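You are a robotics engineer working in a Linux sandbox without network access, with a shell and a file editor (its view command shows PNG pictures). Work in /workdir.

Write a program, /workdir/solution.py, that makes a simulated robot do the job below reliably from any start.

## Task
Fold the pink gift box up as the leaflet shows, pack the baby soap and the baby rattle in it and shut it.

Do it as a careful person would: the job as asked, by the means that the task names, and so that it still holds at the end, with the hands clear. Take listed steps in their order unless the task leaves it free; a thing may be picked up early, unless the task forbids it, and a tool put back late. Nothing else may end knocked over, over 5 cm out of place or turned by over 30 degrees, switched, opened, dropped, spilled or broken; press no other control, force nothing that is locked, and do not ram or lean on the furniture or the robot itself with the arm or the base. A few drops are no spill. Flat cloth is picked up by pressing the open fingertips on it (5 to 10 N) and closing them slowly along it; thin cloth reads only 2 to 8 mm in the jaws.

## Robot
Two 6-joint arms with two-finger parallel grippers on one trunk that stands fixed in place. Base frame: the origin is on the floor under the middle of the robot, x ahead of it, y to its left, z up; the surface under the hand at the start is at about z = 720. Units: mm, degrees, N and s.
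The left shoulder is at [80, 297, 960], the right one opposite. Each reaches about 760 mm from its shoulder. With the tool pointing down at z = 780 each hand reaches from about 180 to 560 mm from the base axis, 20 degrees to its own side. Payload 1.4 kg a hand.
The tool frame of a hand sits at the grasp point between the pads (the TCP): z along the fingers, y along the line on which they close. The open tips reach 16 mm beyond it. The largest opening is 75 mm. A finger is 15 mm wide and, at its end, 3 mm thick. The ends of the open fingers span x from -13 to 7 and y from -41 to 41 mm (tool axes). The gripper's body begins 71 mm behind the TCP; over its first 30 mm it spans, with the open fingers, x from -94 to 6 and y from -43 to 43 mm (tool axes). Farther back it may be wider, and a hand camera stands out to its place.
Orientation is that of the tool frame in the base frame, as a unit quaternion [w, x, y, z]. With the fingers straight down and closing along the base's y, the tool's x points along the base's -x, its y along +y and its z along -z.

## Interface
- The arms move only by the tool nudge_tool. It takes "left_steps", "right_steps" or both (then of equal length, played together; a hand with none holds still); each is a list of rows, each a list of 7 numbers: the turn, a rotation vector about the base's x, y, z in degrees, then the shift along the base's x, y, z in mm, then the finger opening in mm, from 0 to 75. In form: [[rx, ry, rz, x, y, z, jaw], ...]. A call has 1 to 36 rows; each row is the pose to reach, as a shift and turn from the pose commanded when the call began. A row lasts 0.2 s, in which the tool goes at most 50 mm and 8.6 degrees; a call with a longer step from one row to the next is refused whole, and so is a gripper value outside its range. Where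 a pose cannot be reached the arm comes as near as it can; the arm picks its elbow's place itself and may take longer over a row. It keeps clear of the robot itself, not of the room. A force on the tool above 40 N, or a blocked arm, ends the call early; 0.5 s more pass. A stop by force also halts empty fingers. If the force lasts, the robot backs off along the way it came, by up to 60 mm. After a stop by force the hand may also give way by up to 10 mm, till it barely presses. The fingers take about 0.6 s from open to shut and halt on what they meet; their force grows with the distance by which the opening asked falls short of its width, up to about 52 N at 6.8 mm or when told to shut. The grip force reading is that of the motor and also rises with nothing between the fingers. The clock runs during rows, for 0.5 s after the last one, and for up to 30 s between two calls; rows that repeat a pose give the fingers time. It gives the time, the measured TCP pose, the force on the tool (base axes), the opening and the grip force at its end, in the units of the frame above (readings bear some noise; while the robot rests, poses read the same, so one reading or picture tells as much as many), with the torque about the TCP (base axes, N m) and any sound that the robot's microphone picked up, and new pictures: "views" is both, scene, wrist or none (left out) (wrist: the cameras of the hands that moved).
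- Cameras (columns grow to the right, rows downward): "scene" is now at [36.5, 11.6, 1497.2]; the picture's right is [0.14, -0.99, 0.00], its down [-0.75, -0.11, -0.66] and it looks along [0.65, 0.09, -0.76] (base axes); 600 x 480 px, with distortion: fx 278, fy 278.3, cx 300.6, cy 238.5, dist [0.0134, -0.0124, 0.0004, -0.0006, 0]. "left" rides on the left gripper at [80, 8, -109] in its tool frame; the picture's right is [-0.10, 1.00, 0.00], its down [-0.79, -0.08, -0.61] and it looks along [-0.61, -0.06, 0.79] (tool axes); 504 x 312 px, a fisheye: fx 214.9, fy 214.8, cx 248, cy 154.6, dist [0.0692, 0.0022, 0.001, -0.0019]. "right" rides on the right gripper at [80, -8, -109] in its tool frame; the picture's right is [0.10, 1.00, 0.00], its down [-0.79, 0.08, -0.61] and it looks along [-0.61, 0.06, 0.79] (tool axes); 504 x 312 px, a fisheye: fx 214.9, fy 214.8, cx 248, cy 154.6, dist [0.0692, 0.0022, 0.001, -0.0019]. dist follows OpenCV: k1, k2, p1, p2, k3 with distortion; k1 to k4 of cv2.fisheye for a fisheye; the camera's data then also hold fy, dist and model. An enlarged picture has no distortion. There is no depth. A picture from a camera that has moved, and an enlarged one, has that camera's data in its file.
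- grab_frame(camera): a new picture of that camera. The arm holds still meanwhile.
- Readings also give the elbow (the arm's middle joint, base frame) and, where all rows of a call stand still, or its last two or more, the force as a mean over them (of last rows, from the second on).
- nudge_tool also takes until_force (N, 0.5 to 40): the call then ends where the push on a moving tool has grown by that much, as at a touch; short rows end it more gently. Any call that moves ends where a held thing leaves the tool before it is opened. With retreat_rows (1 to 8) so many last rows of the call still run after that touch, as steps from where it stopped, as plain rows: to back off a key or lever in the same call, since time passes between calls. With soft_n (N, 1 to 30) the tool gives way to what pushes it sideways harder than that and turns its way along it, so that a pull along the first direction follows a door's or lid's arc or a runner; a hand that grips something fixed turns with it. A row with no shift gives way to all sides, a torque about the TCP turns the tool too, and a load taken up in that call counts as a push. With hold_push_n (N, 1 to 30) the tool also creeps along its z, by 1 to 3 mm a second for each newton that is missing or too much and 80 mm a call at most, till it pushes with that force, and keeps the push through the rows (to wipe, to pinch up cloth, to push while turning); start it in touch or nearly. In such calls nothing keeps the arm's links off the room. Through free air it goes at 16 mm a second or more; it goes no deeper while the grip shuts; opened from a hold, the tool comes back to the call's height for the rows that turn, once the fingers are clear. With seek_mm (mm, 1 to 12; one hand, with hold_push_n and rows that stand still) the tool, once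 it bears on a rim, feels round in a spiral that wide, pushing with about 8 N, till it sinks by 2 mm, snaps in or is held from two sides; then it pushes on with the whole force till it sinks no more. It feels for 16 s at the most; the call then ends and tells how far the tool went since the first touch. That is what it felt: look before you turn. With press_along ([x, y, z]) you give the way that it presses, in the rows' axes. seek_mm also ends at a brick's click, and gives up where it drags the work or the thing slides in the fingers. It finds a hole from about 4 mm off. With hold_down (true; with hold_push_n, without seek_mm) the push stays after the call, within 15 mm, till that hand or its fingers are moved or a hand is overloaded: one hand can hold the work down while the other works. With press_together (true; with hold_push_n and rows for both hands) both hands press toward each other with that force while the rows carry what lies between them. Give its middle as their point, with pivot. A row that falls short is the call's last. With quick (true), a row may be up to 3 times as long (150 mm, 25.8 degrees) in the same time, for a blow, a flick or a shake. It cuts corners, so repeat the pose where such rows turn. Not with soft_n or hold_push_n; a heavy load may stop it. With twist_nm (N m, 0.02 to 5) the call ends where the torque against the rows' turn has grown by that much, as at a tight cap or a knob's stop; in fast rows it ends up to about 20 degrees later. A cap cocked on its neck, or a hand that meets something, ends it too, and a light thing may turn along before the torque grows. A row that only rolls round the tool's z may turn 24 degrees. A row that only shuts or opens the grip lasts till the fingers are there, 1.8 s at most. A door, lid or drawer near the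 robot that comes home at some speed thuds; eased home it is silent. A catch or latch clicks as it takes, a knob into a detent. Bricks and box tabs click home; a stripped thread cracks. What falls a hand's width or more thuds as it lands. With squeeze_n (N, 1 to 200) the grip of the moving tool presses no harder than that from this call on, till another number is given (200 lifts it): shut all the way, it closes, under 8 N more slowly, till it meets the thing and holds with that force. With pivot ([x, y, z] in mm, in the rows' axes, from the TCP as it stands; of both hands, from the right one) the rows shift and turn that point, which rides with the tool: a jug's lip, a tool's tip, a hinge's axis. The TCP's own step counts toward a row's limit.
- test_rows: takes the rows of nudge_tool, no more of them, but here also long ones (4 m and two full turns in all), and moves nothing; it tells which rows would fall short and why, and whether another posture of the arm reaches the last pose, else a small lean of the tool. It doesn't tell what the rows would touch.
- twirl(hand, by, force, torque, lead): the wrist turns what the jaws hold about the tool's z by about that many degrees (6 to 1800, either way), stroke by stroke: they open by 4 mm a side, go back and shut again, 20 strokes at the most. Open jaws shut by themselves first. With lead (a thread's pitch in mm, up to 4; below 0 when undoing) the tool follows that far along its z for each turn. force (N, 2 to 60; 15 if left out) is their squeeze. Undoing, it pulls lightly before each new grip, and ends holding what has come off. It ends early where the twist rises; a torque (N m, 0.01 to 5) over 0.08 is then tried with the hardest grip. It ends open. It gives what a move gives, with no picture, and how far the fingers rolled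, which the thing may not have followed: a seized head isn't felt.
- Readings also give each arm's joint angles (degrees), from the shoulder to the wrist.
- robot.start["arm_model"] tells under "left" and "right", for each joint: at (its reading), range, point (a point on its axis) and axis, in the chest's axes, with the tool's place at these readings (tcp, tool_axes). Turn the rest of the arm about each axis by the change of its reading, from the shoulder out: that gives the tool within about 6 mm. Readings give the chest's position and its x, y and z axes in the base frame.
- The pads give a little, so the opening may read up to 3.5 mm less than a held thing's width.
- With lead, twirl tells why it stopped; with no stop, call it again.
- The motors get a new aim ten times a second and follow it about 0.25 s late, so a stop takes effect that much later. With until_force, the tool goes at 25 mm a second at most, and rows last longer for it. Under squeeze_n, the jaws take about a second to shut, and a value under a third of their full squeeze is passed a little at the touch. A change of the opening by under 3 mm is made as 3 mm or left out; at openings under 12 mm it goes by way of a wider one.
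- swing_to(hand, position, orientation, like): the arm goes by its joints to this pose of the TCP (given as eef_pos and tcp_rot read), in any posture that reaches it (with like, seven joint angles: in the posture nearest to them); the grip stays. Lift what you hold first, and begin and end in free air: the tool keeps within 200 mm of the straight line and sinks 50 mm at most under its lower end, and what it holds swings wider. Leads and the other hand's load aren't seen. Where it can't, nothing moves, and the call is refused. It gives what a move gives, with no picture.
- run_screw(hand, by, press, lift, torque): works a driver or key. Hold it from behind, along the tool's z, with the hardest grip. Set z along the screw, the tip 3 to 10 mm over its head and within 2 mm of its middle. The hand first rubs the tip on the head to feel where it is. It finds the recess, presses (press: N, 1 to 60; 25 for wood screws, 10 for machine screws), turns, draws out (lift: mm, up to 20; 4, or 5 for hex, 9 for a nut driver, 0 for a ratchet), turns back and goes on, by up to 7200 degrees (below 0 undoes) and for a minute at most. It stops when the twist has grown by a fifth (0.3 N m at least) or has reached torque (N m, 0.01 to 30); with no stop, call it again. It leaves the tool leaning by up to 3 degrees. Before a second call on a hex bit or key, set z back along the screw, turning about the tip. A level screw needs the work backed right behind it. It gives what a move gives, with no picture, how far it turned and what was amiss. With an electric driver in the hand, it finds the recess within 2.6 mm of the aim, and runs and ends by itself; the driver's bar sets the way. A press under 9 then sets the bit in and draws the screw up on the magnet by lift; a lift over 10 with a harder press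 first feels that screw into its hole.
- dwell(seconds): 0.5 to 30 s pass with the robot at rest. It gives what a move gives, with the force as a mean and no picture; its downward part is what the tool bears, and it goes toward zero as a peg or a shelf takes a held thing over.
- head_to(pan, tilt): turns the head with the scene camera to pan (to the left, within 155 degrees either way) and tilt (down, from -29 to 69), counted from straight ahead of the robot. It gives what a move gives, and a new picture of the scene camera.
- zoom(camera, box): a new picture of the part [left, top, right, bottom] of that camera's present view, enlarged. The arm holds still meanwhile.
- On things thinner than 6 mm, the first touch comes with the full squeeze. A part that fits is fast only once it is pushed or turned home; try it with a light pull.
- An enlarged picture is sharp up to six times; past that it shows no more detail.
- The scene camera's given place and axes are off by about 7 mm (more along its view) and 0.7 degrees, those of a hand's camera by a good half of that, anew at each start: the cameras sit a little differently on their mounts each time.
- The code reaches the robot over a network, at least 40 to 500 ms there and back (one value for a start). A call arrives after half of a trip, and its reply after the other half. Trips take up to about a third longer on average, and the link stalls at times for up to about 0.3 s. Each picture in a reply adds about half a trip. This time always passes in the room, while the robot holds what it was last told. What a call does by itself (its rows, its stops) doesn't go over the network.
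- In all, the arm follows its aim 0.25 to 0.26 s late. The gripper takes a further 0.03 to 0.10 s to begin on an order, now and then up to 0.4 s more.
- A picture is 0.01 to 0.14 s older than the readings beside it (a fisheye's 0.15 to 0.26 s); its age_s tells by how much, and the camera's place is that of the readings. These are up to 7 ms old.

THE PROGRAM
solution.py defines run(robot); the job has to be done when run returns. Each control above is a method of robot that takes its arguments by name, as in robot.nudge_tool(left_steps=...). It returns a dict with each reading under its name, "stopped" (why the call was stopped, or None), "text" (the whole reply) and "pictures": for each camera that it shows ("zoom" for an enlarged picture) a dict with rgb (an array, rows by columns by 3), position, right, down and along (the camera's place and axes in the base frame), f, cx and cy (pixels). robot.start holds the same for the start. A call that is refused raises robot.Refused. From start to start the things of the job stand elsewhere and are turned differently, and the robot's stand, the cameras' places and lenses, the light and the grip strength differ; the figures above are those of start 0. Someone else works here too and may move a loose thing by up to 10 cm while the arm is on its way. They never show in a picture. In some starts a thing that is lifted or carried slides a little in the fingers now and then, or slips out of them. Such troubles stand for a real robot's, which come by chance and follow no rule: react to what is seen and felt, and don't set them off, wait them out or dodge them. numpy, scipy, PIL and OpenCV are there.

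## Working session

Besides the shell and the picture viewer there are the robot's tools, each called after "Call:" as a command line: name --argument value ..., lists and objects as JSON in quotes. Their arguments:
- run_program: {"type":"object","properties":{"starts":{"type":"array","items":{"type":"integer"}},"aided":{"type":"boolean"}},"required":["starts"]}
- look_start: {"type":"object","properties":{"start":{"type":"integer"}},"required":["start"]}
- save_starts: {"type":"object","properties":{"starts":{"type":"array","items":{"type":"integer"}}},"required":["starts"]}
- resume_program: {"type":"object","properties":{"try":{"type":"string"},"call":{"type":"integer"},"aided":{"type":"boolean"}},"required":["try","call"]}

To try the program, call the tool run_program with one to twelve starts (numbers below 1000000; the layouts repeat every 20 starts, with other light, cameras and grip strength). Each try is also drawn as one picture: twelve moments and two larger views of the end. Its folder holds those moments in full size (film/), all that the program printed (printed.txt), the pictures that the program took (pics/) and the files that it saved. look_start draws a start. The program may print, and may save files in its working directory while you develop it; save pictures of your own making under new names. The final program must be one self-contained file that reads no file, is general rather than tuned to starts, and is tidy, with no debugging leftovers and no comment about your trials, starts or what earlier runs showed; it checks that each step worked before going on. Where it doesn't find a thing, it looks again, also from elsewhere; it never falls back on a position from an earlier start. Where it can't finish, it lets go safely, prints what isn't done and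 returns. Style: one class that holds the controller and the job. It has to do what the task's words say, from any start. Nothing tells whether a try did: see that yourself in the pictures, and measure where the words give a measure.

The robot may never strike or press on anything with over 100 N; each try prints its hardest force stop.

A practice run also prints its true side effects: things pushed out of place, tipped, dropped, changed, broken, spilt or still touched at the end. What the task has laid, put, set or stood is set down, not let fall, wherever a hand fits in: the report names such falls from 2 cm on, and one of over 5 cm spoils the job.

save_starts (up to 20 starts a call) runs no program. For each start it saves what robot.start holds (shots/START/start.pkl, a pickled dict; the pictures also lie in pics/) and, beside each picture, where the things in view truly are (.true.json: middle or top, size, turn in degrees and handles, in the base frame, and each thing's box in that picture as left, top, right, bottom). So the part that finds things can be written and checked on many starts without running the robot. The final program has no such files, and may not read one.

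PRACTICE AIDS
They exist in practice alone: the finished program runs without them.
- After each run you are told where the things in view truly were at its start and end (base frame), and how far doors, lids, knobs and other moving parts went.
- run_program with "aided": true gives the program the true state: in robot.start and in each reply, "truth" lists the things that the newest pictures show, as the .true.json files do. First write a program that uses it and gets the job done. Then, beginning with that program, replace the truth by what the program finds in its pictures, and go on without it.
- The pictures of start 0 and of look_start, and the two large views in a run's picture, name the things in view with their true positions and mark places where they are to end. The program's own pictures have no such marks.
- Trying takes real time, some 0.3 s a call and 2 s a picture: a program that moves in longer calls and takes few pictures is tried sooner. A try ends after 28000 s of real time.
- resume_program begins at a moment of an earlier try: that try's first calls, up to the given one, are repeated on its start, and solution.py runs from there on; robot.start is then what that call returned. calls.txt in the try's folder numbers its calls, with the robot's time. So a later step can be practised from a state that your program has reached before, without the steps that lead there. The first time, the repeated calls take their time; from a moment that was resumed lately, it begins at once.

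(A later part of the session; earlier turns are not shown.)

```bash
cd /workdir && cat src/10_motion.py src/20_sight.py
```

```text
class GiftBoxJob:
    """The controller of both arms, what it knows of the table, and the steps of the job."""

    def __init__(self, robot):
        self.robot = robot
        self.reply = robot.start
        self.left, self.right = self.hands = self.new_hand('left', 1), self.new_hand('right', -1)
        self.head_turn, self.head_shift = np.eye(3), ZERO
        self.place = None
        self.angles = dict.fromkeys(PANELS, 0.0)
        self.heard = ''

    # Moving the arms

    def new_hand(self, name, side):
        model, chest = self.robot.start['arm_model'][name], np.array([0, 0, 960.0])
        home, limits, points, axes = (np.array(model[key], float)[JOINTS]
                                      for key in ('at', 'range', 'point', 'axis'))
        hand = SimpleNamespace(
            name=name, side=side, home=home, limits=limits.T + [[1], [-1]], points=points + chest,
            axes=axes / np.linalg.norm(axes, axis=1)[:, None], tcp=model['tcp'] + chest,
            tool=squared_up(model['tool_axes']), error=np.zeros(12), lag=np.zeros(6),
            q=home, sent=home, aim=(home, OPEN), adrift=True, views=[], tips=[])
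        p, R = forward(hand, home)[:2]
        picture = self.robot.start['pictures'][name]
        hand.mount = hand.given_mount = (
            R.T @ (picture['position'] - p),
            R.T @ squared_up([picture[key] for key in ('right', 'down', 'along')]))
        hand.way = way(*true_pose(hand, home), OPEN)
        return hand

    def readings(self, hand):
        return np.array(self.reply[hand.name + '_joint angles'])[JOINTS]

    def opening(self, hand):
        return self.reply[hand.name + '_opening']

    def felt_joints(self, hand):
        """The readings, less what the gears give under load."""
        q = self.readings(hand)
        lead = hand.sent - q
        torque = np.radians(lead - np.clip(lead, -FRICTION, FRICTION)) * STIFFNESS
        return q - GEAR_GIVE * torque - BACKLASH * np.clip(lead / FRICTION, -1, 1)

    def felt_pose(self, hand):
        return true_pose(hand, self.felt_joints(hand))

    @staticmethod
    def joints_for(hand, pose, q):
        """The readings for a pose; at the end of a joint's range the hand tips about its fingertips."""
        for pitch in sorted(range(-21, 22, 3), key=abs):
            found = inverse(hand, pitched(pose, pitch), q)
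            if found is not None:
                return found
        raise RuntimeError(f'the {hand.name} hand cannot reach {np.round(pose.p)}')

    def line(self, hand, poses, speed=6, turning=4):
        """Straight stretches through the poses, at so many mm and degrees a row."""
        q, start, path = hand.q, hand.way, []
        for end in poses:
            change = turn_of(end.R @ start.R.T)
            count = int(np.ceil(max(1, norm(end.p - start.p) / speed, norm(change) / turning,
                                    norm(end.force - start.force) / 4, abs(end.jaw - start.jaw) / 20)))
            for k in np.arange(1, count + 1) / count:
                blend = {key: value + (vars(end)[key] - value) * k for key, value in vars(start).items()}
                pose = way(**{**blend, 'R': turn(*change * k) @ start.R})
                q = self.joints_for(hand, pose, q)
                path.append((q, pose))
            start = end
        return path

    @staticmethod
    def command(hand, q, pose):
        """What to tell the joints so that they get to q against their friction and exert the force."""
        p, R, points, axes = forward(hand, q)
        lead = np.degrees(np.cross(axes, p + R @ pose.at - points) @ pose.force / 1000 / STIFFNESS)
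        hand.lag = np.clip(hand.lag + 12 * (q - hand.q), -FRICTION, FRICTION)
        hand.q, hand.way = q, pose
        hand.aim = q + hand.lag * (1 + BACKLASH / FRICTION) + lead / max(1, abs(lead / MOST_LEAD).max()), pose.jaw
        return hand.aim

    def short_rows(self, aims):
        """The aims, with more put between them wherever a row would be too long."""
        hands = [hand for hand in self.hands if hand.name in aims[0]]
        last, rows = {hand.name: hand.sent for hand in hands}, []
        for aim in aims:
            count = 1
            for hand in hands:
                start, end = forward(hand, last[hand.name]), forward(hand, aim[hand.name][0])
                count = max(count, norm(end[0] - start[0]) / 45, norm(turn_of(end[1] @ start[1].T)) / 7.8)
            count = int(np.ceil(count))
            rows += [{name: (last[name] + (q - last[name]) * k / count, jaw)
                      for name, (q, jaw) in aim.items()} for k in range(1, count + 1)]
            last = {name: q for name, (q, _) in aim.items()}
        return rows

    def send(self, rows, options):
        steps = {}
        for hand in self.hands:
            if hand.name in rows[0]:
                p0, R0 = forward(hand, hand.sent)[:2]
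                steps[hand.name + '_steps'] = listed = []
                for hand.sent, jaw in (row[hand.name] for row in rows):
                    p, R = forward(hand, hand.sent)[:2]
                    listed.append(np.r_[turn_of(R @ R0.T), p - p0, np.clip(jaw, 0, OPEN)].tolist())
        self.reply = self.robot.nudge_tool(**steps, **options)
        self.heard += str(self.reply.get('heard') or '')

    def play(self, *paths, **options):
        """Run paths, each given as (hand, path), side by side; go on after a harmless stop."""
        aims = {hand.name: [self.command(hand, *step) for step in path] for hand, path in paths}
        todo = [{name: steps[min(k, len(steps) - 1)] for name, steps in aims.items()}
                for k in range(max(map(len, aims.values())))]
        stops = 0
        while todo:
            rows = self.short_rows(todo)
            self.send(rows[:36], options)
            todo, stopped = rows[36:], self.reply['stopped']
            if not stopped and 'out of reach' not in self.reply['text']:
                continue
            for hand in self.hands:
                hand.sent, hand.adrift = self.readings(hand), True
            stops += 1
            if stops > 3 or not stopped or not ('held thing' in stopped or 'blocked' in stopped):
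                raise RuntimeError(stopped or 'a hand fell short of its way')
            row = int(stopped.split('row ')[1].split()[0])
            if stops > 1 and row == len(rows) and 'blocked' in stopped:
                return
            todo = [{**{hand.name: hand.aim for hand in self.hands}, **aim} for aim in rows[row - 1:]]

    def go(self, hand, poses, speed=6, turning=4, **options):
        self.play((hand, self.line(hand, poses, speed, turning)), **options)

    def placed(self, pose, place=None):
        """A pose of the box frame in the base frame."""
        x, y, yaw = self.place if place is None else place
        R = turn(z=yaw)
        return vary(pose, p=R @ pose.p + [x, y, TABLE], R=R @ pose.R, force=R @ pose.force)

    def work(self, hand, poses, speed=6, turning=4, **options):
        """Go through poses of the box frame."""
        self.go(hand, [self.placed(pose) for pose in poses], speed, turning, **options)

    def fingertip(self, hand, finger):
        """Where the tip of the finger on the tool's plus or minus y side is in the box frame."""
        p, R = self.felt_pose(hand)
        tip = p + R @ (TIP + [0, finger * (self.opening(hand) + TIP_GAP) / 2, 0])
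        return (tip - [*self.place[:2], TABLE]) @ turn(z=self.place[2])

    def shortfall(self, hand):
        """How far the fingertips have stayed behind where they are to be."""
        p, R = self.felt_pose(hand)
        return hand.way.p - p + (hand.way.R - R) @ TIP

    @staticmethod
    def can_reach(hand, poses):
        return all(hull(pose)[:, 0].min() > TRUNK and inverse(hand, pose, hand.home) is not None
                   for pose in poses)

    def wait(self, seconds):
        self.reply = self.robot.dwell(seconds=seconds)
        self.heard += str(self.reply.get('heard') or '')

    def swing(self, hand, pose):
        """Go by the joints through free air; after a stop, first pin down the commanded pose anew."""
        if hand.adrift:
            p, R = forward(hand, hand.sent)[:2]
            self.reply = self.robot.swing_to(
                hand=hand.name, position=p.tolist(), like=np.insert(hand.sent, 2, 0).tolist(),
                orientation=np.roll(Rotation.from_matrix(R).as_quat(), 1).tolist())
            hand.adrift = False
        q = self.joints_for(hand, pose, hand.q)
        count = int(np.ceil(max(1, abs(q - hand.q).max() / 5)))
        floor, path = min(hull(end)[:, 2].min() for end in (hand.way, pose)), []
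        for step in np.linspace(hand.q, q, count + 1)[1:]:
            between = way(*true_pose(hand, step), pose.jaw)
            sunk = floor - hull(between)[:, 2].min()
            raised = inverse(hand, vary(between, UP * sunk), step) if sunk > 1 else None
            path.append((step if raised is None else raised, pose))
        self.play((hand, path))

    def park(self, hand):
        self.swing(hand, way([300, 380 * hand.side, 930], DOWN, OPEN))

    # Seeing the box

    def camera(self, hand=None, window=None):
        """A new picture of a hand's camera or else the scene camera, with its calibrated place."""
        name = hand.name if hand else 'scene'
        if window is None:
            picture = self.robot.grab_frame(camera=name)['pictures'][name]
        else:
            picture = self.robot.zoom(camera=name, box=[int(v) for v in window])['pictures']['zoom']
        if hand:
            p, R = self.felt_pose(hand)
            p, R = p + R @ hand.mount[0], R @ hand.mount[1]
        else:
            p = picture['position'] + self.head_shift
            R = self.head_turn @ squared_up([picture[key] for key in ('right', 'down', 'along')])
        return self.developed(picture, p, R, hand)

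    @staticmethod
    def developed(picture, p, R, hand):
        """A camera with its picture's pinkness and the part that no black gripper hides."""
        rgb = cv2.GaussianBlur(picture['rgb'].astype(np.float32), (0, 0), 0.8)
        pink, bright = rgb @ np.float32([1, -2, 1]), rgb.max(2)
        black = (bright < 0.37 * np.percentile(bright, 85)) & (pink < 12)
        black = cv2.morphologyEx(black.astype(np.uint8), cv2.MORPH_OPEN, np.ones((6, 6), np.uint8))
        clear = 1 - cv2.dilate(black, np.ones((7, 7), np.uint8), borderValue=1).astype(np.float32)
        return SimpleNamespace(p=p, R=R, lens=picture, rgb=rgb, pink=pink, clear=clear, hand=hand)

    def close_up(self, points, margin=8):
        """An enlarged scene picture that holds the points."""
        pixels = project(self.overview, np.reshape(points, (-1, 3)))
        middle, half = (pixels.max(0) + pixels.min(0)) / 2, np.ptp(pixels, axis=0) / 2 + margin
        size = np.array(self.overview.pink.shape[::-1])
        half = size * np.clip(max(half / size), 1 / 12, 1 / 2)
        middle = np.clip(middle, half, size - half)
        return self.camera(window=np.r_[middle - half, middle + half])

    def find_box(self, camera):
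        """Search the table for the box's outline; gives its x, y and turn, and how well it fits."""
        step, reach = 4.0, 320
        grid = table_grid((150 - reach, 700 + reach), (-400 - reach, 400 + reach), step, CARD)
        pixels = project(camera, grid)
        pink = sample(np.clip(camera.pink / PINK - 1, -1, 1) * camera.clear, pixels)
        pink *= (grid - camera.p) @ camera.R[:, 2] > 0
        guess = self.place if self.place is not None else [400, 0]
        best = -np.inf, None
        for yaw in range(0, 360, 3):
            shape = np.zeros((int(2 * reach / step),) * 2, np.uint8)
            for points in corners(panel_frames([*guess[:2], yaw], self.angles)):
                rays = points - camera.p
                shadow = camera.p + rays * (TABLE + CARD - camera.p[2]) / rays[:, 2:]
                cells = (shadow[:, :2] - guess[:2] + reach) / step
                cv2.fillPoly(shape, [np.round(cells[:, ::-1]).astype(np.int32)], 1)
            template = 2 * shape.astype(np.float32) - cv2.dilate(shape, np.ones((13, 13), np.uint8))
            score = cv2.matchTemplate(pink, template, cv2.TM_CCORR) / abs(template).sum()
            cell = np.unravel_index(score.argmax(), score.shape)
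            if score[cell] > best[0]:
                best = score[cell], np.r_[grid[cell][:2] + reach, yaw]
        return best[1], best[0]

    def fit(self, cameras, reaches, slack, loose=(), camera_slack=None):
        """Fit the box's place, its angles and the cameras' places to the cut edges in the pictures.

        `slack` is how far the box may be from where it is thought to be, `loose` the same for
        panels' angles, `camera_slack` for the cameras (mm, degrees). Gives the share of the
        edges in view that were found, and the information on all unknowns.
        """
        loose = dict(loose)
        spread = [slack, slack, slack / 2] + [loose.get(name, 0.01) for name in PANELS]
        for camera in cameras:
            spread += list(np.repeat(camera_slack or ((1.5, 0.4) if camera.hand else (0.01, 0.001)), 3))
        prior, moved, first = 1 / np.square(spread), np.zeros(len(spread)), 3 + len(PANELS)
        for reach in reaches:
            frames = panel_frames(self.place, self.angles)
            blocks, misses, looked = [], [], 0
            for k, camera in enumerate(cameras):
                points, number, pixels, normals, found = match_edges(camera, frames, reach)
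                points, number, pixels, normals = (v[found] for v in (points, number, pixels, normals))
                miss, *shifted = (((project(camera, points + shift) - pixels) * normals).sum(1)
                                  for shift in np.r_[[ZERO], np.eye(3) * 0.01])
                slope = (np.array(shifted) - miss).T / 0.01
                block = np.zeros((len(miss), len(spread)))
                block[:, :2] = slope[:, :2]
                block[:, 2] = np.radians(np.cross(points - frames[1][0], slope)[:, 2])
                for j, (panel, R, t) in enumerate(zip(PANELS.values(), *frames)):
                    moment = np.cross(points - R @ panel.pivot - t, slope) @ R @ panel.axis
                    block[:, 3 + j] = np.radians(moment) * MOVES[number, j]
                block[:, first + 6 * k:][:, :6] = -np.c_[slope, np.radians(np.cross(points - camera.p, slope))]
                blocks.append(block)
                misses.append(miss)
                looked += len(found)
            J, miss, scale, step = np.vstack(blocks), np.concatenate(misses), max(0.6, reach / 4), 0 * moved
            for _ in range(5):
                weight = 0.25 / (scale ** 2 + (miss + J @ step) ** 2)
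                information = J.T @ (J * weight[:, None]) + np.diag(prior)
                step = -np.linalg.solve(information, J.T @ (weight * miss) + prior * moved)
            moved += step
            self.place = self.place + step[:3]
            self.angles = {name: angle + change for (name, angle), change in zip(self.angles.items(), step[3:])}
            for camera, change in zip(cameras, step[first:].reshape(-1, 6)):
                camera.p, camera.R = camera.p + change[:3], turn(*change[3:]) @ camera.R
        return np.sum(abs(miss + J @ step) < 1) / max(looked, 20), information

    def scan(self, cameras, unsure):
        """Try each unsure panel at all angles in its range, and keep the one that the pictures bear out."""
        for name, (low, high) in unsure.items():
            later = [k for k, other in enumerate(PANELS) if other in unsure and name in lineage(other)[1:]]
            own = MOVES[:, list(PANELS).index(name)] & ~MOVES[:, later].any(1)
            wanted = own[EDGES[:, 0].astype(int)]

            def support(angle):
                frames = panel_frames(self.place, {**self.angles, name: angle})
                return sum(edge_support(camera, frames, wanted) for camera in cameras)

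            self.angles[name] = max(np.arange(low, high + 1, 2.0), key=support)

    def track(self, cameras, unsure, slack):
        """Bring the box's place and angles up to date; gives the share of its edges that were found."""
        loose = {name: 3 for name, angle in self.angles.items() if abs(angle) > 1 or name in unsure}
        expected = dict(self.angles)
        self.fit(cameras, (3 * slack, 2 * slack, 6, 4), slack, {**loose, **dict.fromkeys(unsure, 40)})
        self.angles.update({name: expected[name] for name in PANELS if name not in loose})
        self.scan(cameras, unsure)
        return self.fit(cameras, (5, 3, 2, 2), slack, loose)[0]

    def look(self, hand=None, unsure=(), slack=4):
        """Measure the box anew. `unsure` gives a range of angles for each panel that may have turned."""
        unsure, angles = dict(unsure), dict(self.angles)
        self.wait(0.5)
        cameras = [self.close_up(np.vstack(corners(panel_frames(self.place, self.angles))))]
        if hand:
            cameras.append(self.camera(hand))
        if self.track(cameras, unsure, slack) > 0.4:
            return
        self.angles = dict(angles)
        cameras = [self.camera()]
        self.place, _ = self.find_box(cameras[0])
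        cameras = [self.close_up(np.vstack(corners(panel_frames(self.place, self.angles))), 20)]
        if self.track(cameras, unsure, 6) < 0.4:
            self.angles = angles
            raise RuntimeError('the box is not to be seen as it should be')

    # Calibrating the cameras and the arms on the flat blank

    def calibrate_scene(self):
        for hand in self.hands:
            self.park(hand)
        self.reply = self.robot.head_to(pan=0, tilt=62)
        self.wait(0.5)
        self.overview = self.camera()
        self.place, score = self.find_box(self.overview)
        if score < 0.4:
            raise RuntimeError('the flat box is not to be seen')
        camera = self.close_up(np.vstack(corners(panel_frames(self.place, self.angles))))
        p, R = camera.p, camera.R
        self.fit([camera], (10, 6, 4, 2, 2), 20, camera_slack=(6, 0.6))
        self.head_turn, self.head_shift = camera.R @ R.T, camera.p - p

    def survey(self, hand):
        """Note where the hand's camera truly is at these readings, by what it sees of the blank."""
        camera, place = self.camera(hand), self.place
        if not hand.views:
            seen, _ = self.find_box(camera)
            about = turn(z=place[2] - seen[2])
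            camera.p, camera.R = about @ (camera.p - [*seen[:2], 0]) + [*place[:2], 0], about @ camera.R
        share, information = self.fit([camera], (20, 14, 10, 6, 4, 3, 2, 2), 0.01, camera_slack=(20, 4))
        if share > 0.5:
            spread = np.linalg.inv(information)[-6:, -6:] + np.diag([0.5] * 3 + [0.02] * 3)
            hand.views.append(SimpleNamespace(q=self.felt_joints(hand), p=camera.p, R=camera.R,
                                              weight=np.linalg.cholesky(np.linalg.inv(spread)).T))
            if len(hand.views) < 3:
                self.calibrate_hands()

    def sight_fingertips(self, hand):
        """Note where the hand's camera sees the ends of its own open fingers."""
        picture = self.robot.zoom(camera=hand.name, box=[168, 100, 328, 200])['pictures']['zoom']
        bright = cv2.GaussianBlur(picture['rgb'].max(2).astype(np.float32), (0, 0), 0.8)
        dark = bright < (np.percentile(bright, 5) + np.median(bright[:len(bright) // 4])) / 2
        dark = cv2.morphologyEx(dark.astype(np.uint8), cv2.MORPH_OPEN, np.ones((3, 3), np.uint8))
        _, labels, sizes, _ = cv2.connectedComponentsWithStats(dark)
        ends = []
        for label in np.argsort(-sizes[1:, cv2.CC_STAT_AREA])[:2] + 1:
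            rows, columns = np.nonzero(labels == label)
            ends.append([columns[rows <= rows.min() + 4].mean(), rows.min()])
        if len(ends) == 2:
            hand.tips.append((np.array(sorted(ends)) - [picture['cx'], picture['cy']]) / picture['f'])

    def calibrate_hands(self):
        """Solve for the arms' errors, the cameras' mounts and the scene camera's error on the table."""
        middle = np.array([*self.place[:2], 0])
        spread = [0.6] * 3 + [2.5] * 3 + [15] * 3 + [0.3, 0.5, 0.3] + [4] * 3 + [0.4] * 3

        def mount(hand, change):
            return hand.given_mount[0] + change[:3], hand.given_mount[1] @ turn(*change[3:])

        @cache
        def hand_misfit(number, own, scene):
            hand, own = self.hands[number], np.array(own)
            about, shift = turn(z=scene[2]), np.r_[scene[:2], 0]
            seat, tilt = mount(hand, own[12:])
            q = np.mean([view.q for view in hand.views] or [hand.home], 0)
            misses = [own / spread, (true_pose(hand, q, own[:12])[0] - forward(hand, q)[0]) / 5]
            if hand.tips:
                rays = (FINGERTIPS - seat) @ tilt
                misses.append((rays[:, :2] / rays[:, 2:] - np.median(hand.tips, 0)).ravel() / 0.002)
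            for view in hand.views:
                p, R = true_pose(hand, view.q, own[:12])
                misses.append(view.weight @ np.r_[p + R @ seat - about @ (view.p - middle) - middle - shift,
                                                  turn_of(R @ tilt @ (about @ view.R).T)])
            return np.concatenate(misses)

        def misfit(unknowns):
            return np.concatenate([unknowns[36:] / [12, 12, 0.7]] + [
                hand_misfit(k, tuple(unknowns[18 * k:][:18]), tuple(unknowns[36:])) for k in (0, 1)])

        unknowns = least_squares(misfit, np.zeros(39), loss='soft_l1', f_scale=2, ftol=1e-3,
                                 x_scale=spread * 2 + [12, 12, 0.7]).x
        about, shift = turn(z=unknowns[38]), np.r_[unknowns[36:38], 0]
        for hand, own in zip(self.hands, unknowns[:36].reshape(2, 18)):
            hand.error, hand.mount = own[:12], mount(hand, own[12:])
            hand.way = way(*true_pose(hand, hand.q), hand.way.jaw)
            for view in hand.views:
                view.p, view.R = about @ (view.p - middle) + middle + shift, about @ view.R
        eye = self.overview.lens['position']
        self.head_shift = about @ (eye + self.head_shift - middle) + middle + shift - eye
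        self.head_turn = about @ self.head_turn
        self.place = self.place + unknowns[36:]

    def calibrate(self, views):
        for hand in self.hands:
            for x, y, z, yaw, roll, pitch in SURVEY[:views]:
                R = turn(z=yaw * hand.side) @ DOWN @ turn(y=-pitch) @ turn(x=roll * hand.side)
                self.swing(hand, way([x, y * hand.side, TABLE + z], R, OPEN))
                self.wait(0.5)
                if len(hand.tips) < 3:
                    self.sight_fingertips(hand)
                self.survey(hand)
            self.park(hand)
        self.calibrate_hands()
```

```bash
cd /workdir && cat src/30_fold.py src/45_shut.py; cat dev/j2.py; cat b2.sh
```

```text
    # Holding and moving the box

    def hover(self, hand, pose):
        """Swing to a pose of the box frame, and make sure from there that the box still lies as it did."""
        self.swing(hand, self.placed(pose))
        place = self.place
        self.look(hand)
        if abs(self.place - place).max() > 15:
            raise RuntimeError('the box has been moved')

    def rise(self, hand, height=80):
        """Take the load off the hand and lift it."""
        unloaded = vary(hand.way, force=ZERO)
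        self.go(hand, [unloaded, vary(unloaded, UP * height)], speed=15)

    def hold(self, hand, pose):
        """Press the card to the table."""
        unloaded = vary(pose, force=ZERO)
        self.hover(hand, vary(unloaded, UP * 80))
        self.work(hand, [vary(unloaded, UP * 10)], speed=15)
        self.work(hand, [unloaded, pose], speed=3)

    def drag_blank(self, goal):
        """Press on both ends of the flat box and slide it to the goal. One hand alone cannot turn it."""
        grips = []
        for hand, rows in ((self.left, (-150, -95, 0)), (self.right, (230, 180, 135))):
            grips += [(hand, pose) for pose in (pressing((x, y), 14) for y in rows for x in (0, -60, 60))
                      if self.can_reach(hand, [self.placed(vary(pose, UP * lift), place)
                                               for place in (self.place, goal) for lift in (0, 80)])][:1]
        if not grips:
            raise RuntimeError('no hand can reach the box')
        for hand, pose in grips:
            self.hold(hand, pose)
        change = (goal - self.place) * [1, 1, len(grips) - 1]
        pulls = {hand.name: capped(self.placed(pose, self.place + change).p - hand.way.p, 10) / 2
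                 for hand, pose in grips}
        for share in (0.25, 0.5, 0.75, 1, 1, 1, 1):
            poses = [(hand, self.placed(pose, self.place + share * change)) for hand, pose in grips]
            self.play(*[(hand, self.line(hand, [vary(pose, force=pose.force + pulls[hand.name])] * 2))
                        for hand, pose in poses])
            pulls = {hand.name: capped(pulls[hand.name] + self.shortfall(hand) * [1, 1, 0] / 7, 11)
                     for hand, _ in grips}
        self.play(*[(hand, self.line(hand, [vary(pose, force=ZERO)])) for hand, pose in poses])
        self.place = self.place + change
        for hand, _ in grips:
            self.rise(hand)
            self.park(hand)
        self.look(slack=8)

    def carry_tray(self, goal):
        """Take the box by its finished front wall and slide it to the goal."""
        self.clamp_front(0)
        self.place = goal
        self.work(self.left, [astride_front(23, 10, squeeze=9)] * 2, speed=4, turning=2)
        self.unclamp()
        self.park(self.left)
        self.look(slack=8)

    # Folding a panel with one hand

    def land(self, hand, name):
        """Set the open fingers down astride the crease and the panel; gives the inner one's inset."""
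        inset = min(64, SPAN - 4 - width_to_edge(name, 0, 0, self.angles[name]))
        self.work(hand, [straddle(name, inset, -2.2, SPAN, lift=10)], speed=20)
        self.work(hand, [straddle(name, inset, -2.2, SPAN), straddle(name, inset, -2.2, SPAN, pin=21, press=6)], 3.4)
        return inset

    def pinch_up(self, hand, name, bend, seconds):
        """Pinch a nearly flat panel's edge and roll the hand to lift it; push on to `bend` once under it."""
        start, length, top = self.angles[name], FOLDS[name][2], 36
        edge = width_to_edge(name, 0, 0, start)
        inset = self.land(hand, name)
        self.work(hand, [straddle(name, inset, -2.2, inset + edge, squeeze=squeeze, pin=21, press=6)
                         for squeeze in (4, 9, 9)], squeeze_n=13 if start < 6 else 10)
        inset, poses = self.opening(hand) + TIP_GAP - edge, []
        for roll in np.linspace(-2.2, top, 11)[1:]:
            slope = np.degrees(np.arcsin(min(0.707, sind(start + 2) + inset * sind(roll) / length)))
            poses.append(straddle(name, inset, roll, width_to_edge(name, inset, roll, roll + slope),
                                  squeeze=8, pin=27 - 4 * roll / top))
        self.work(hand, poses)
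        if start > 10 and self.opening(hand) < poses[-1].jaw + 3:
            self.work(hand, [straddle(name, inset, top, width_to_edge(name, inset, top, bend), pin=23, press=3)], 4)
            if seconds:
                self.wait(seconds)
        self.work(hand, [straddle(name, inset, top, self.opening(hand) + TIP_GAP, pin=22),
                         straddle(name, inset, top - 8, SPAN, pin=19), straddle(name, inset, 8, SPAN, pin=17),
                         straddle(name, inset, 8, SPAN), straddle(name, inset, 8, SPAN, lift=8)], 8, 6)

    def sweep_over(self, hand, name, bend, seconds, most_press):
        """Push a raised panel over to `bend` and hold it; tells whether the fingers' span allowed that."""
        start, top = self.angles[name], 38
        inset = self.land(hand, name)
        in_full = inset > FOLDS[name][2] + 2 or bend < 127
        if not in_full:
            bend, seconds = min(bend, 145 if inset > 44 else 126), 0
        poses = []
        for k in np.linspace(0, 1, 9):
            roll = top * max(0, (k - 0.25) / 0.75)
            angle = start + (min(bend, 90 + top) - start) * k
            poses.append(straddle(name, inset, roll, width_to_edge(name, inset, roll, angle), pin=22, press=4 * k))
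        lever, over = inset * sind(top) + 1, []
        for angle in np.linspace(134, bend, 2 + int((bend - 136) / 6)) if bend > 134 else []:
            press = min(most_press, 8 + (angle - 134) * 0.67)
            x, z = lever * heading(angle) + CARD / 2 * heading(angle - 90) + [inset, -2.5]
            pose = straddle(name, inset, np.degrees(np.arctan2(z, x)), np.hypot(x, z), pin=27 - press, press=press)
            over.append(vary(pose, force=pose.force - 0.1 * press * np.r_[FOLDS[name][1], 0]))
        self.work(hand, poses + over + (poses + over)[-1:], squeeze_n=25)
        if seconds:
            self.wait(seconds)
        self.work(hand, over[-2::-1][::2] + poses[:1:-2] + [straddle(name, inset, 0, SPAN, pin=19),
                  straddle(name, inset, 0, SPAN), straddle(name, inset, 0, SPAN, lift=8)], 10, 6)
        return in_full

    def fold_up(self, hand, name, goal, bend, seconds=0, most_press=0):
        """Fold a panel, stage by stage, till it stays at the goal's angle or more."""
        ears = [other for other, panel in PANELS.items() if panel.parent == name]
        self.hover(hand, straddle(name, 20, -2.2, SPAN, lift=80))
        for _ in range(7):
            start = self.angles[name]
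            if start >= goal:
                break
            if start < 32:
                self.pinch_up(hand, name, min(bend, 124), seconds * (bend < 124))
            elif self.sweep_over(hand, name, bend, seconds, most_press):
                bend, most_press = bend + 4, most_press + 2.5
            unsure = {ear: (-50, 5) for ear in ears if start > 55}
            self.look(hand, {name: (start - 10, min(start + 70, 110)), **unsure})
        self.rise(hand, 72)

    # Folding the ears

    def fork_ear(self, hand, side, end):
        """Take an ear loosely between the fingers and swing it far past square."""
        name = f'{side} {end} ear'
        sx, sy = (1 if side == 'right' else -1), (1 if end == 'back' else -1)
        lever, skew = (36, 32) if sx > 0 else (45, 0)
        lean = cosd(self.angles[f'{side} side'])

        def fork(angle, jaw, lift=0):
            along = -sx * np.array([-sx * sind(max(angle, skew)), sy * cosd(max(angle, skew)), 0])
            R = tool_axes(np.cross(-UP, along))
            tips = [sx * (86.5 + 42 * lean - lever * sind(angle)), sy * (63.4 + lever * cosd(angle)),
                    34 + lift + lever * sind(angle) * lean]
            return way(tips - R @ TIP, R, jaw)

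        start, bend, back = self.angles[name], 163, 87
        self.hover(hand, fork(start, 44, 55))
        start = self.angles[name]
        self.work(hand, [fork(start, 44, 55), fork(start, 44)], speed=12)
        start = max(start, skew)
        self.work(hand, [fork(start, 6)] * 2)
        self.work(hand, [fork(angle, 6) for angle in np.linspace(start, bend, 10)] + [fork(bend, 6)] * 8, turning=7.5)
        self.work(hand, [fork(angle, 6) for angle in np.linspace(bend, back, 6)]
                  + [fork(back, 26), fork(back, 26, 55)], 12, 7.5)
        self.look(hand, {name: (40, 115)})

    def fold_ears(self, hand, end):
        """Fold in both ears at one end, while the other hand holds the box."""
        for side in ('right', 'left'):
            for _ in range(3):
                if self.angles[f'{side} {end} ear'] < 82:
                    self.fork_ear(hand, side, end)
        self.park(hand)

    # Folding the front wall

    def push_over(self):
        """Wedge a finger under the inner wall, stand it up with the front wall and tip it over the ears."""
        hand, top, inner = self.left, self.angles['top'], self.angles['inner']

        def push(front, top, inner, overlap, force):
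            edge, along, normal = along_panels((front, 53.2), (top, 6.7), (inner, 51.1))
            if front + top + inner < 45:
                along, normal = heading(135), heading(45)
            return profile(np.maximum(edge - overlap * along - 2 * normal, [-np.inf, 5]), 45, 46.2, force * normal)

        edge = along_panels((self.angles['front'], 53.2), (top, 6.7), (inner, 51.1))[0][0]
        self.hover(hand, profile((edge - 25, 70), 45, 46.2))
        self.work(hand, [profile((edge - 15, 7), 45, 46.2)], speed=15)
        self.work(hand, [profile((edge - 5, 5), 45, 46.2), push(0, top, inner, 12, 0.5)], speed=4)
        self.work(hand, [push(front, top, inner, overlap, force)
                         for front, overlap, force in ((8, 14, 2), (16, 17, 2.5), (30, 22, 3))])
        self.work(hand, [push(front, top, inner, 26, 3.3) for front in (45, 60, 75, 90)])
        self.work(hand, [push(90, angle, inner, 26, 9) for angle in np.linspace(top, 90, 7)])
        self.work(hand, [push(90, 90, inner + 15, 26, 9)] * 6)
        self.work(hand, [push(front, angle, inner, 26, force) for front, angle, force
                         in ((90, 70, 5), (90, 45, 2), (70, 45, 1), (45, 45, 0), (30, 45, 0))], speed=10)

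    def roll_over(self):
        """Stand the front wall up, draw the inner wall down against it and push its tabs home."""
        hand = self.left

        def astride(inner_tip, height, force, squeeze=0):
            y, z = np.subtract(inner_tip, (-68.2, height))
            return profile((-68.2, height), np.degrees(np.arctan2(z, y)), np.hypot(y, z), force, squeeze,
                           at=int(height > 35))

        self.work(hand, [profile((-140, 60), 45, SPAN)], speed=15)
        self.work(hand, [profile(tip, 45, SPAN, force) for tip, force in (
            ((-118, 22), (0, 0)), ((-100, 24), (2, 1)), ((-92, 29), (3, 2)), ((-80, 36), (5, 2)), ((-69, 40), (7, 0)))])
        self.work(hand, [astride((-26, 72), 36, (6.5, 0)), astride((-27, 57), 36, (4, -3))], squeeze_n=45)
        self.work(hand, [astride((-27, 43), 34, (3, -5)), astride((-30, 26), 26, (3, -6))])
        self.work(hand, [astride((-34, 20), 20, (3, -3))] * 2 + [astride((-45, 20), 20, (2, 0))] * 2)
        self.heard = ''
        for squeeze in (20, 24, 30):
            self.work(hand, [astride((-58, 22), 22, (1, 0), 9)] * 5, squeeze_n=squeeze)
            self.work(hand, [astride((-58, 18), 18, (1, -18), 9)] * 2)
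            self.work(hand, [astride((-58, 14), 14, (1, -30), 9)] * 2)
            self.work(hand, [astride((-58, 12), 12, (1, 0), 9)] * 2)
            self.work(hand, [astride((-53, 10), 10, (0, 0), -4)] * 2 + [astride((-53, 22), 22, (0, 0), -4)] * 2)
            if 'click' in self.heard:
                break
        self.rise(hand, 70)

    # Raising the back wall and the lid

    def lift_lid(self):
        """Take the lid by its flap and lift it, so that a finger fits under it afterwards."""
        hand, flap = self.right, self.angles['flap']

        def grip(back, width, lift=0, force=0):
            lean = max(-18, 90 - back - flap)
            point, _, normal = along_panels((back, 175.9), (90 - back - lean, 22 + lift))
            return profile(point - normal * width / 2, lean, width, force * heading(90 - back), at=0, end=-1)

        start = self.angles['back']
        self.hover(hand, grip(start, 35, 45))
        self.work(hand, [grip(start, 35), grip(start, 2.4), grip(start, 2.4)], speed=12, squeeze_n=25)
        self.work(hand, [grip(back, 2.4, force=0.7 + back / 90) for back in np.r_[np.linspace(start, 50, 6), [50] * 3]],
                  16, 6)
        self.work(hand, [grip(35, 2.4), grip(20, 2.4), grip(20, 35), grip(20, 35, 45)], 16, 6)
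        self.work(hand, [profile((-290, 140), 20, 5.2, end=-1)], speed=20)
        self.look(hand, {'back': (0, 45)})

    def raise_back(self):
        """Wedge the fingers under the lid and push it up till the back wall meets the ears."""
        hand, start, lid = self.right, self.angles['back'], self.angles['lid']

        def fingers(upper_tip, force):
            return profile(upper_tip - 5.2 * heading(55), 55, 5.2, force, at=0, end=-1)

        def wedge(back, overlap, force, gap=0):
            tip = along_panels((back, 53.1), (lid, 122.8))[0] - overlap * heading(126) - 3 * heading(36) - [gap, 0]
            return fingers(np.maximum(tip, [-np.inf, 8.5]), force * heading(36))

        def push(back, force, bent=0, gap=0):
            point, _, normal = along_panels((back, 53.1), (lid + bent, 85))
            return fingers(point - normal * (3 + gap), force * normal)

        self.swing(hand, self.placed(vary(wedge(start, 16, 0, 45), UP * 50)))
        self.work(hand, [wedge(start, 16, 0, 25), wedge(start, 16, 0)], speed=8)
        self.work(hand, [wedge(start + 6, 20, 1), wedge(start + 14, 26, 1.4), wedge(max(40, start + 20), 33, 1.6),
                         wedge(max(54, start + 25), 33, 1.8)], speed=8)
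        self.work(hand, [push(back, 2.2) for back in (65, 75, 85, 90)] + [push(90, 2.6, bent=8)], speed=10)
        self.wait(5)
        self.work(hand, [push(80, 1.5), push(65, 0.5), push(54, 0), push(44, 0, gap=50)], speed=12)

    def clamp_front(self, force):
        """Grip the front wall and bear down, against the tipping that raising the lid brings."""
        self.hover(self.left, astride_front(85, 36))
        self.work(self.left, [astride_front(22, 36)], speed=15)
        self.work(self.left, [astride_front(22, 10, squeeze=9)] * 2, squeeze_n=40)
        self.work(self.left, [vary(astride_front(22, 10, squeeze=9), force=-UP * force, at=TIP - [0, 45, 0])])

    def unclamp(self):
        unloaded = vary(self.left.way, force=ZERO)
        self.go(self.left, [unloaded, unloaded, vary(unloaded, jaw=36)])
        self.rise(self.left, 70)

    # Shutting the lid

    @staticmethod
    def on_lid(back, lid, along, press=0.0, drag=0.0, at=-1.0, gap=0.0, heel=0.0):
        """The open right hand with its front fingertip `along` the lid and the other raised by `heel`."""
        point, outward, normal = along_panels((back, 53.1), (lid, along))
        lean = min(55, 180 - back - lid - heel)
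        return profile(point - normal * (2 + gap) - SPAN * heading(lean), lean, SPAN,
                       press * normal + drag * outward, at=at, end=-1)

    def lower_lid(self):
        """With the left hand as a stop at the front wall, push the lid over till its wings are in."""
        left, right, lid = self.left, self.right, self.angles['lid']
        stop = profile((-71, 45.5), 62, 14, at=-1)
        self.hover(left, vary(stop, [0, -35, 45]))
        self.work(left, [vary(stop, [0, -20, 6])], speed=15)
        self.work(left, [vary(stop, UP * 6)] * 2 + [stop, vary(stop, force=[0, 4, -22])], speed=3)
        self.swing(right, self.placed(self.on_lid(54, lid, 72, gap=45)))
        self.work(right, [self.on_lid(54, lid, 72)], speed=12)
        self.work(left, [vary(stop, force=[0, 7, -22])])
        self.work(right, [self.on_lid(back, max(lid, bent), 72, press, heel=4)
                          for back, bent, press in ((65, 5, 1), (75, 10, 1.5), (85, 16, 2), (90, 22, 2.4))])
        self.work(right, [self.on_lid(90, angle, 66.5 + angle / 4, 3, 1, heel=4) for angle in (30, 40, 50, 58)])
        _, y, z = self.fingertip(right, -1)
        along = 81 + np.clip(8 - (66.7 - y) * sind(58) - (z - 54.7) * cosd(58), -5, 15)
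        self.work(right, [self.on_lid(90, 60, along, 3, 1, heel=heel) for heel in (4, 0)])
        self.work(right, [self.on_lid(90, 60, along, 6, at=0), self.pin_lid(60, 0)])
        self.angles.update(back=90, lid=60)
        self.work(left, [vary(stop, force=[0, 4, -12]), stop, vary(stop, [0, -45, 12]), vary(stop, [0, -50, 55])], 12)

    def pin_lid(self, lid, flap):
        """The right hand pins the box at the lid's hinge, the harder the farther the flap is bent."""
        press = np.interp(flap, [80, 104], [9, 19])
        return self.on_lid(90, lid, 84, press, np.interp(flap, [80, 104], [-2, -1]), 1 - 4.4 / press)

    def tuck_flap(self):
        """Bend the flap under with the left hand while the right lowers it past the front wall."""
        left, right, rest, lean = self.left, self.right, self.angles['flap'], 62

        def tuck(lid, flap, gap=0, share=1.0):
            point, _, normal = (v * [-1, 1] for v in along_panels((90, 53.1), (lid, 122.8), (flap, 36)))
            slope, ahead = lid + flap - 90, np.interp(flap, [rest, 80, 95, 104], [5, 14, 10, 0])
            force = share * 0.17 * np.clip(flap - rest, 0, 0.4 * flap + 9) / cosd(ahead) * heading(slope + ahead - 90)
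            tip = point - 3 * normal - np.interp(slope - lean, [-8, 8], [0, 5.2]) * heading(lean)
            return profile(tip - gap * heading(lean - 90), lean, 5.2, force, at=0)

        def together(tucks, pins):
            self.play((left, self.line(left, map(self.placed, tucks), 99, 99)),
                      (right, self.line(right, map(self.placed, pins), 99, 99)))

        self.work(left, [vary(tuck(60, rest, 20), UP * 10), vary(tuck(60, rest), UP * 4)], speed=12)
        for low, high in ((rest, 75), (75, 90), (90, 104)):
            flaps = np.linspace(low, high, 6)[1:]
            together([tuck(60, flap) for flap in flaps], [self.pin_lid(60, flap) for flap in flaps])
        for lids in np.split(np.linspace(61.5, 72, 8), 2):
            together([tuck(lid, 104.5) for lid in lids], [self.pin_lid(lid, 104) for lid in lids])
        together([tuck(72, 100, 3, share) for share in (0.7, 0.4, 0.1)]
                 + [vary(tuck(72, 100, gap, 0), UP * gap * 0.4) for gap in (12, 25, 45)],
                 [self.pin_lid(74, flap) for flap in (98, 90, 80, 80, 80, 80)])
        self.angles.update(lid=74, flap=98)

    def press_lid(self):
        self.work(self.right, [self.on_lid(90, lid, 84, 11, at=0) for lid in (78, 84, 90, 90)])
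        self.work(self.right, [self.on_lid(90, 90, 84), self.on_lid(90, 90, 84, gap=70)], speed=10)
        self.angles.update(lid=90, flap=90)

def job(s,r):
    trace(s,r); L,R=s.hands
    def centre():
        for _ in range(3):
            if abs(wrap(s.place-WORKPLACE)/[10,12,3]).max()>1: (s.drag_blank if s.angles['front']<45 else s.carry_tray)(WORKPLACE)
    s.calibrate_scene(); s.calibrate(4); centre()
    s.calibrate(11); s.look()
    s.fold_up(L,'inner',7,124)
    for n in('right side','left side'): s.fold_up(L,n,88,158,6,17)
    s.hold(L,pressing((0,-95),17,turn(x=28)@tool_axes([0,-1,0]))); s.fold_ears(R,'back'); s.rise(L); s.park(L)
    s.hold(R,pressing((0,200),16,jaw=75)); s.fold_ears(L,'front'); s.rise(R); s.park(R); s.look()
    s.hold(R,pressing((11,22),20,turn(z=14)@tool_axes([-1,0,0])@turn(y=28)))
    s.push_over(); s.roll_over(); s.rise(R); s.park(R); s.park(L)
    if 'click' not in s.heard: raise RuntimeError('no click')
    s.angles.update(front=90,top=82,inner=98); s.angles.update({n:90 for n in PANELS if 'side' in n or 'front ear' in n}); s.look(); centre()
    for n in('right wing','left wing'): s.fold_up(R,n,88,158,5,10)
    s.fold_up(R,'flap',55,107,7); s.park(R); s.look(); centre()
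    s.clamp_front(10); s.lift_lid(); s.raise_back(); s.unclamp(); s.park(L); s.park(R); s.look(None,{'back':(25,65)})
    s.lower_lid(); s.look(L,{'flap':(40,80)}); s.tuck_flap(); s.look(L,{'flap':(50,110)})
    if r.true.get('flap',99)>90: s.press_lid()
    s.park(L); s.park(R); s.look(); s.wait(10); s.look()
#!/bin/bash
cd /workdir; ./b.sh src/*.py dev/rec.py dev/trace.py "$@"
```

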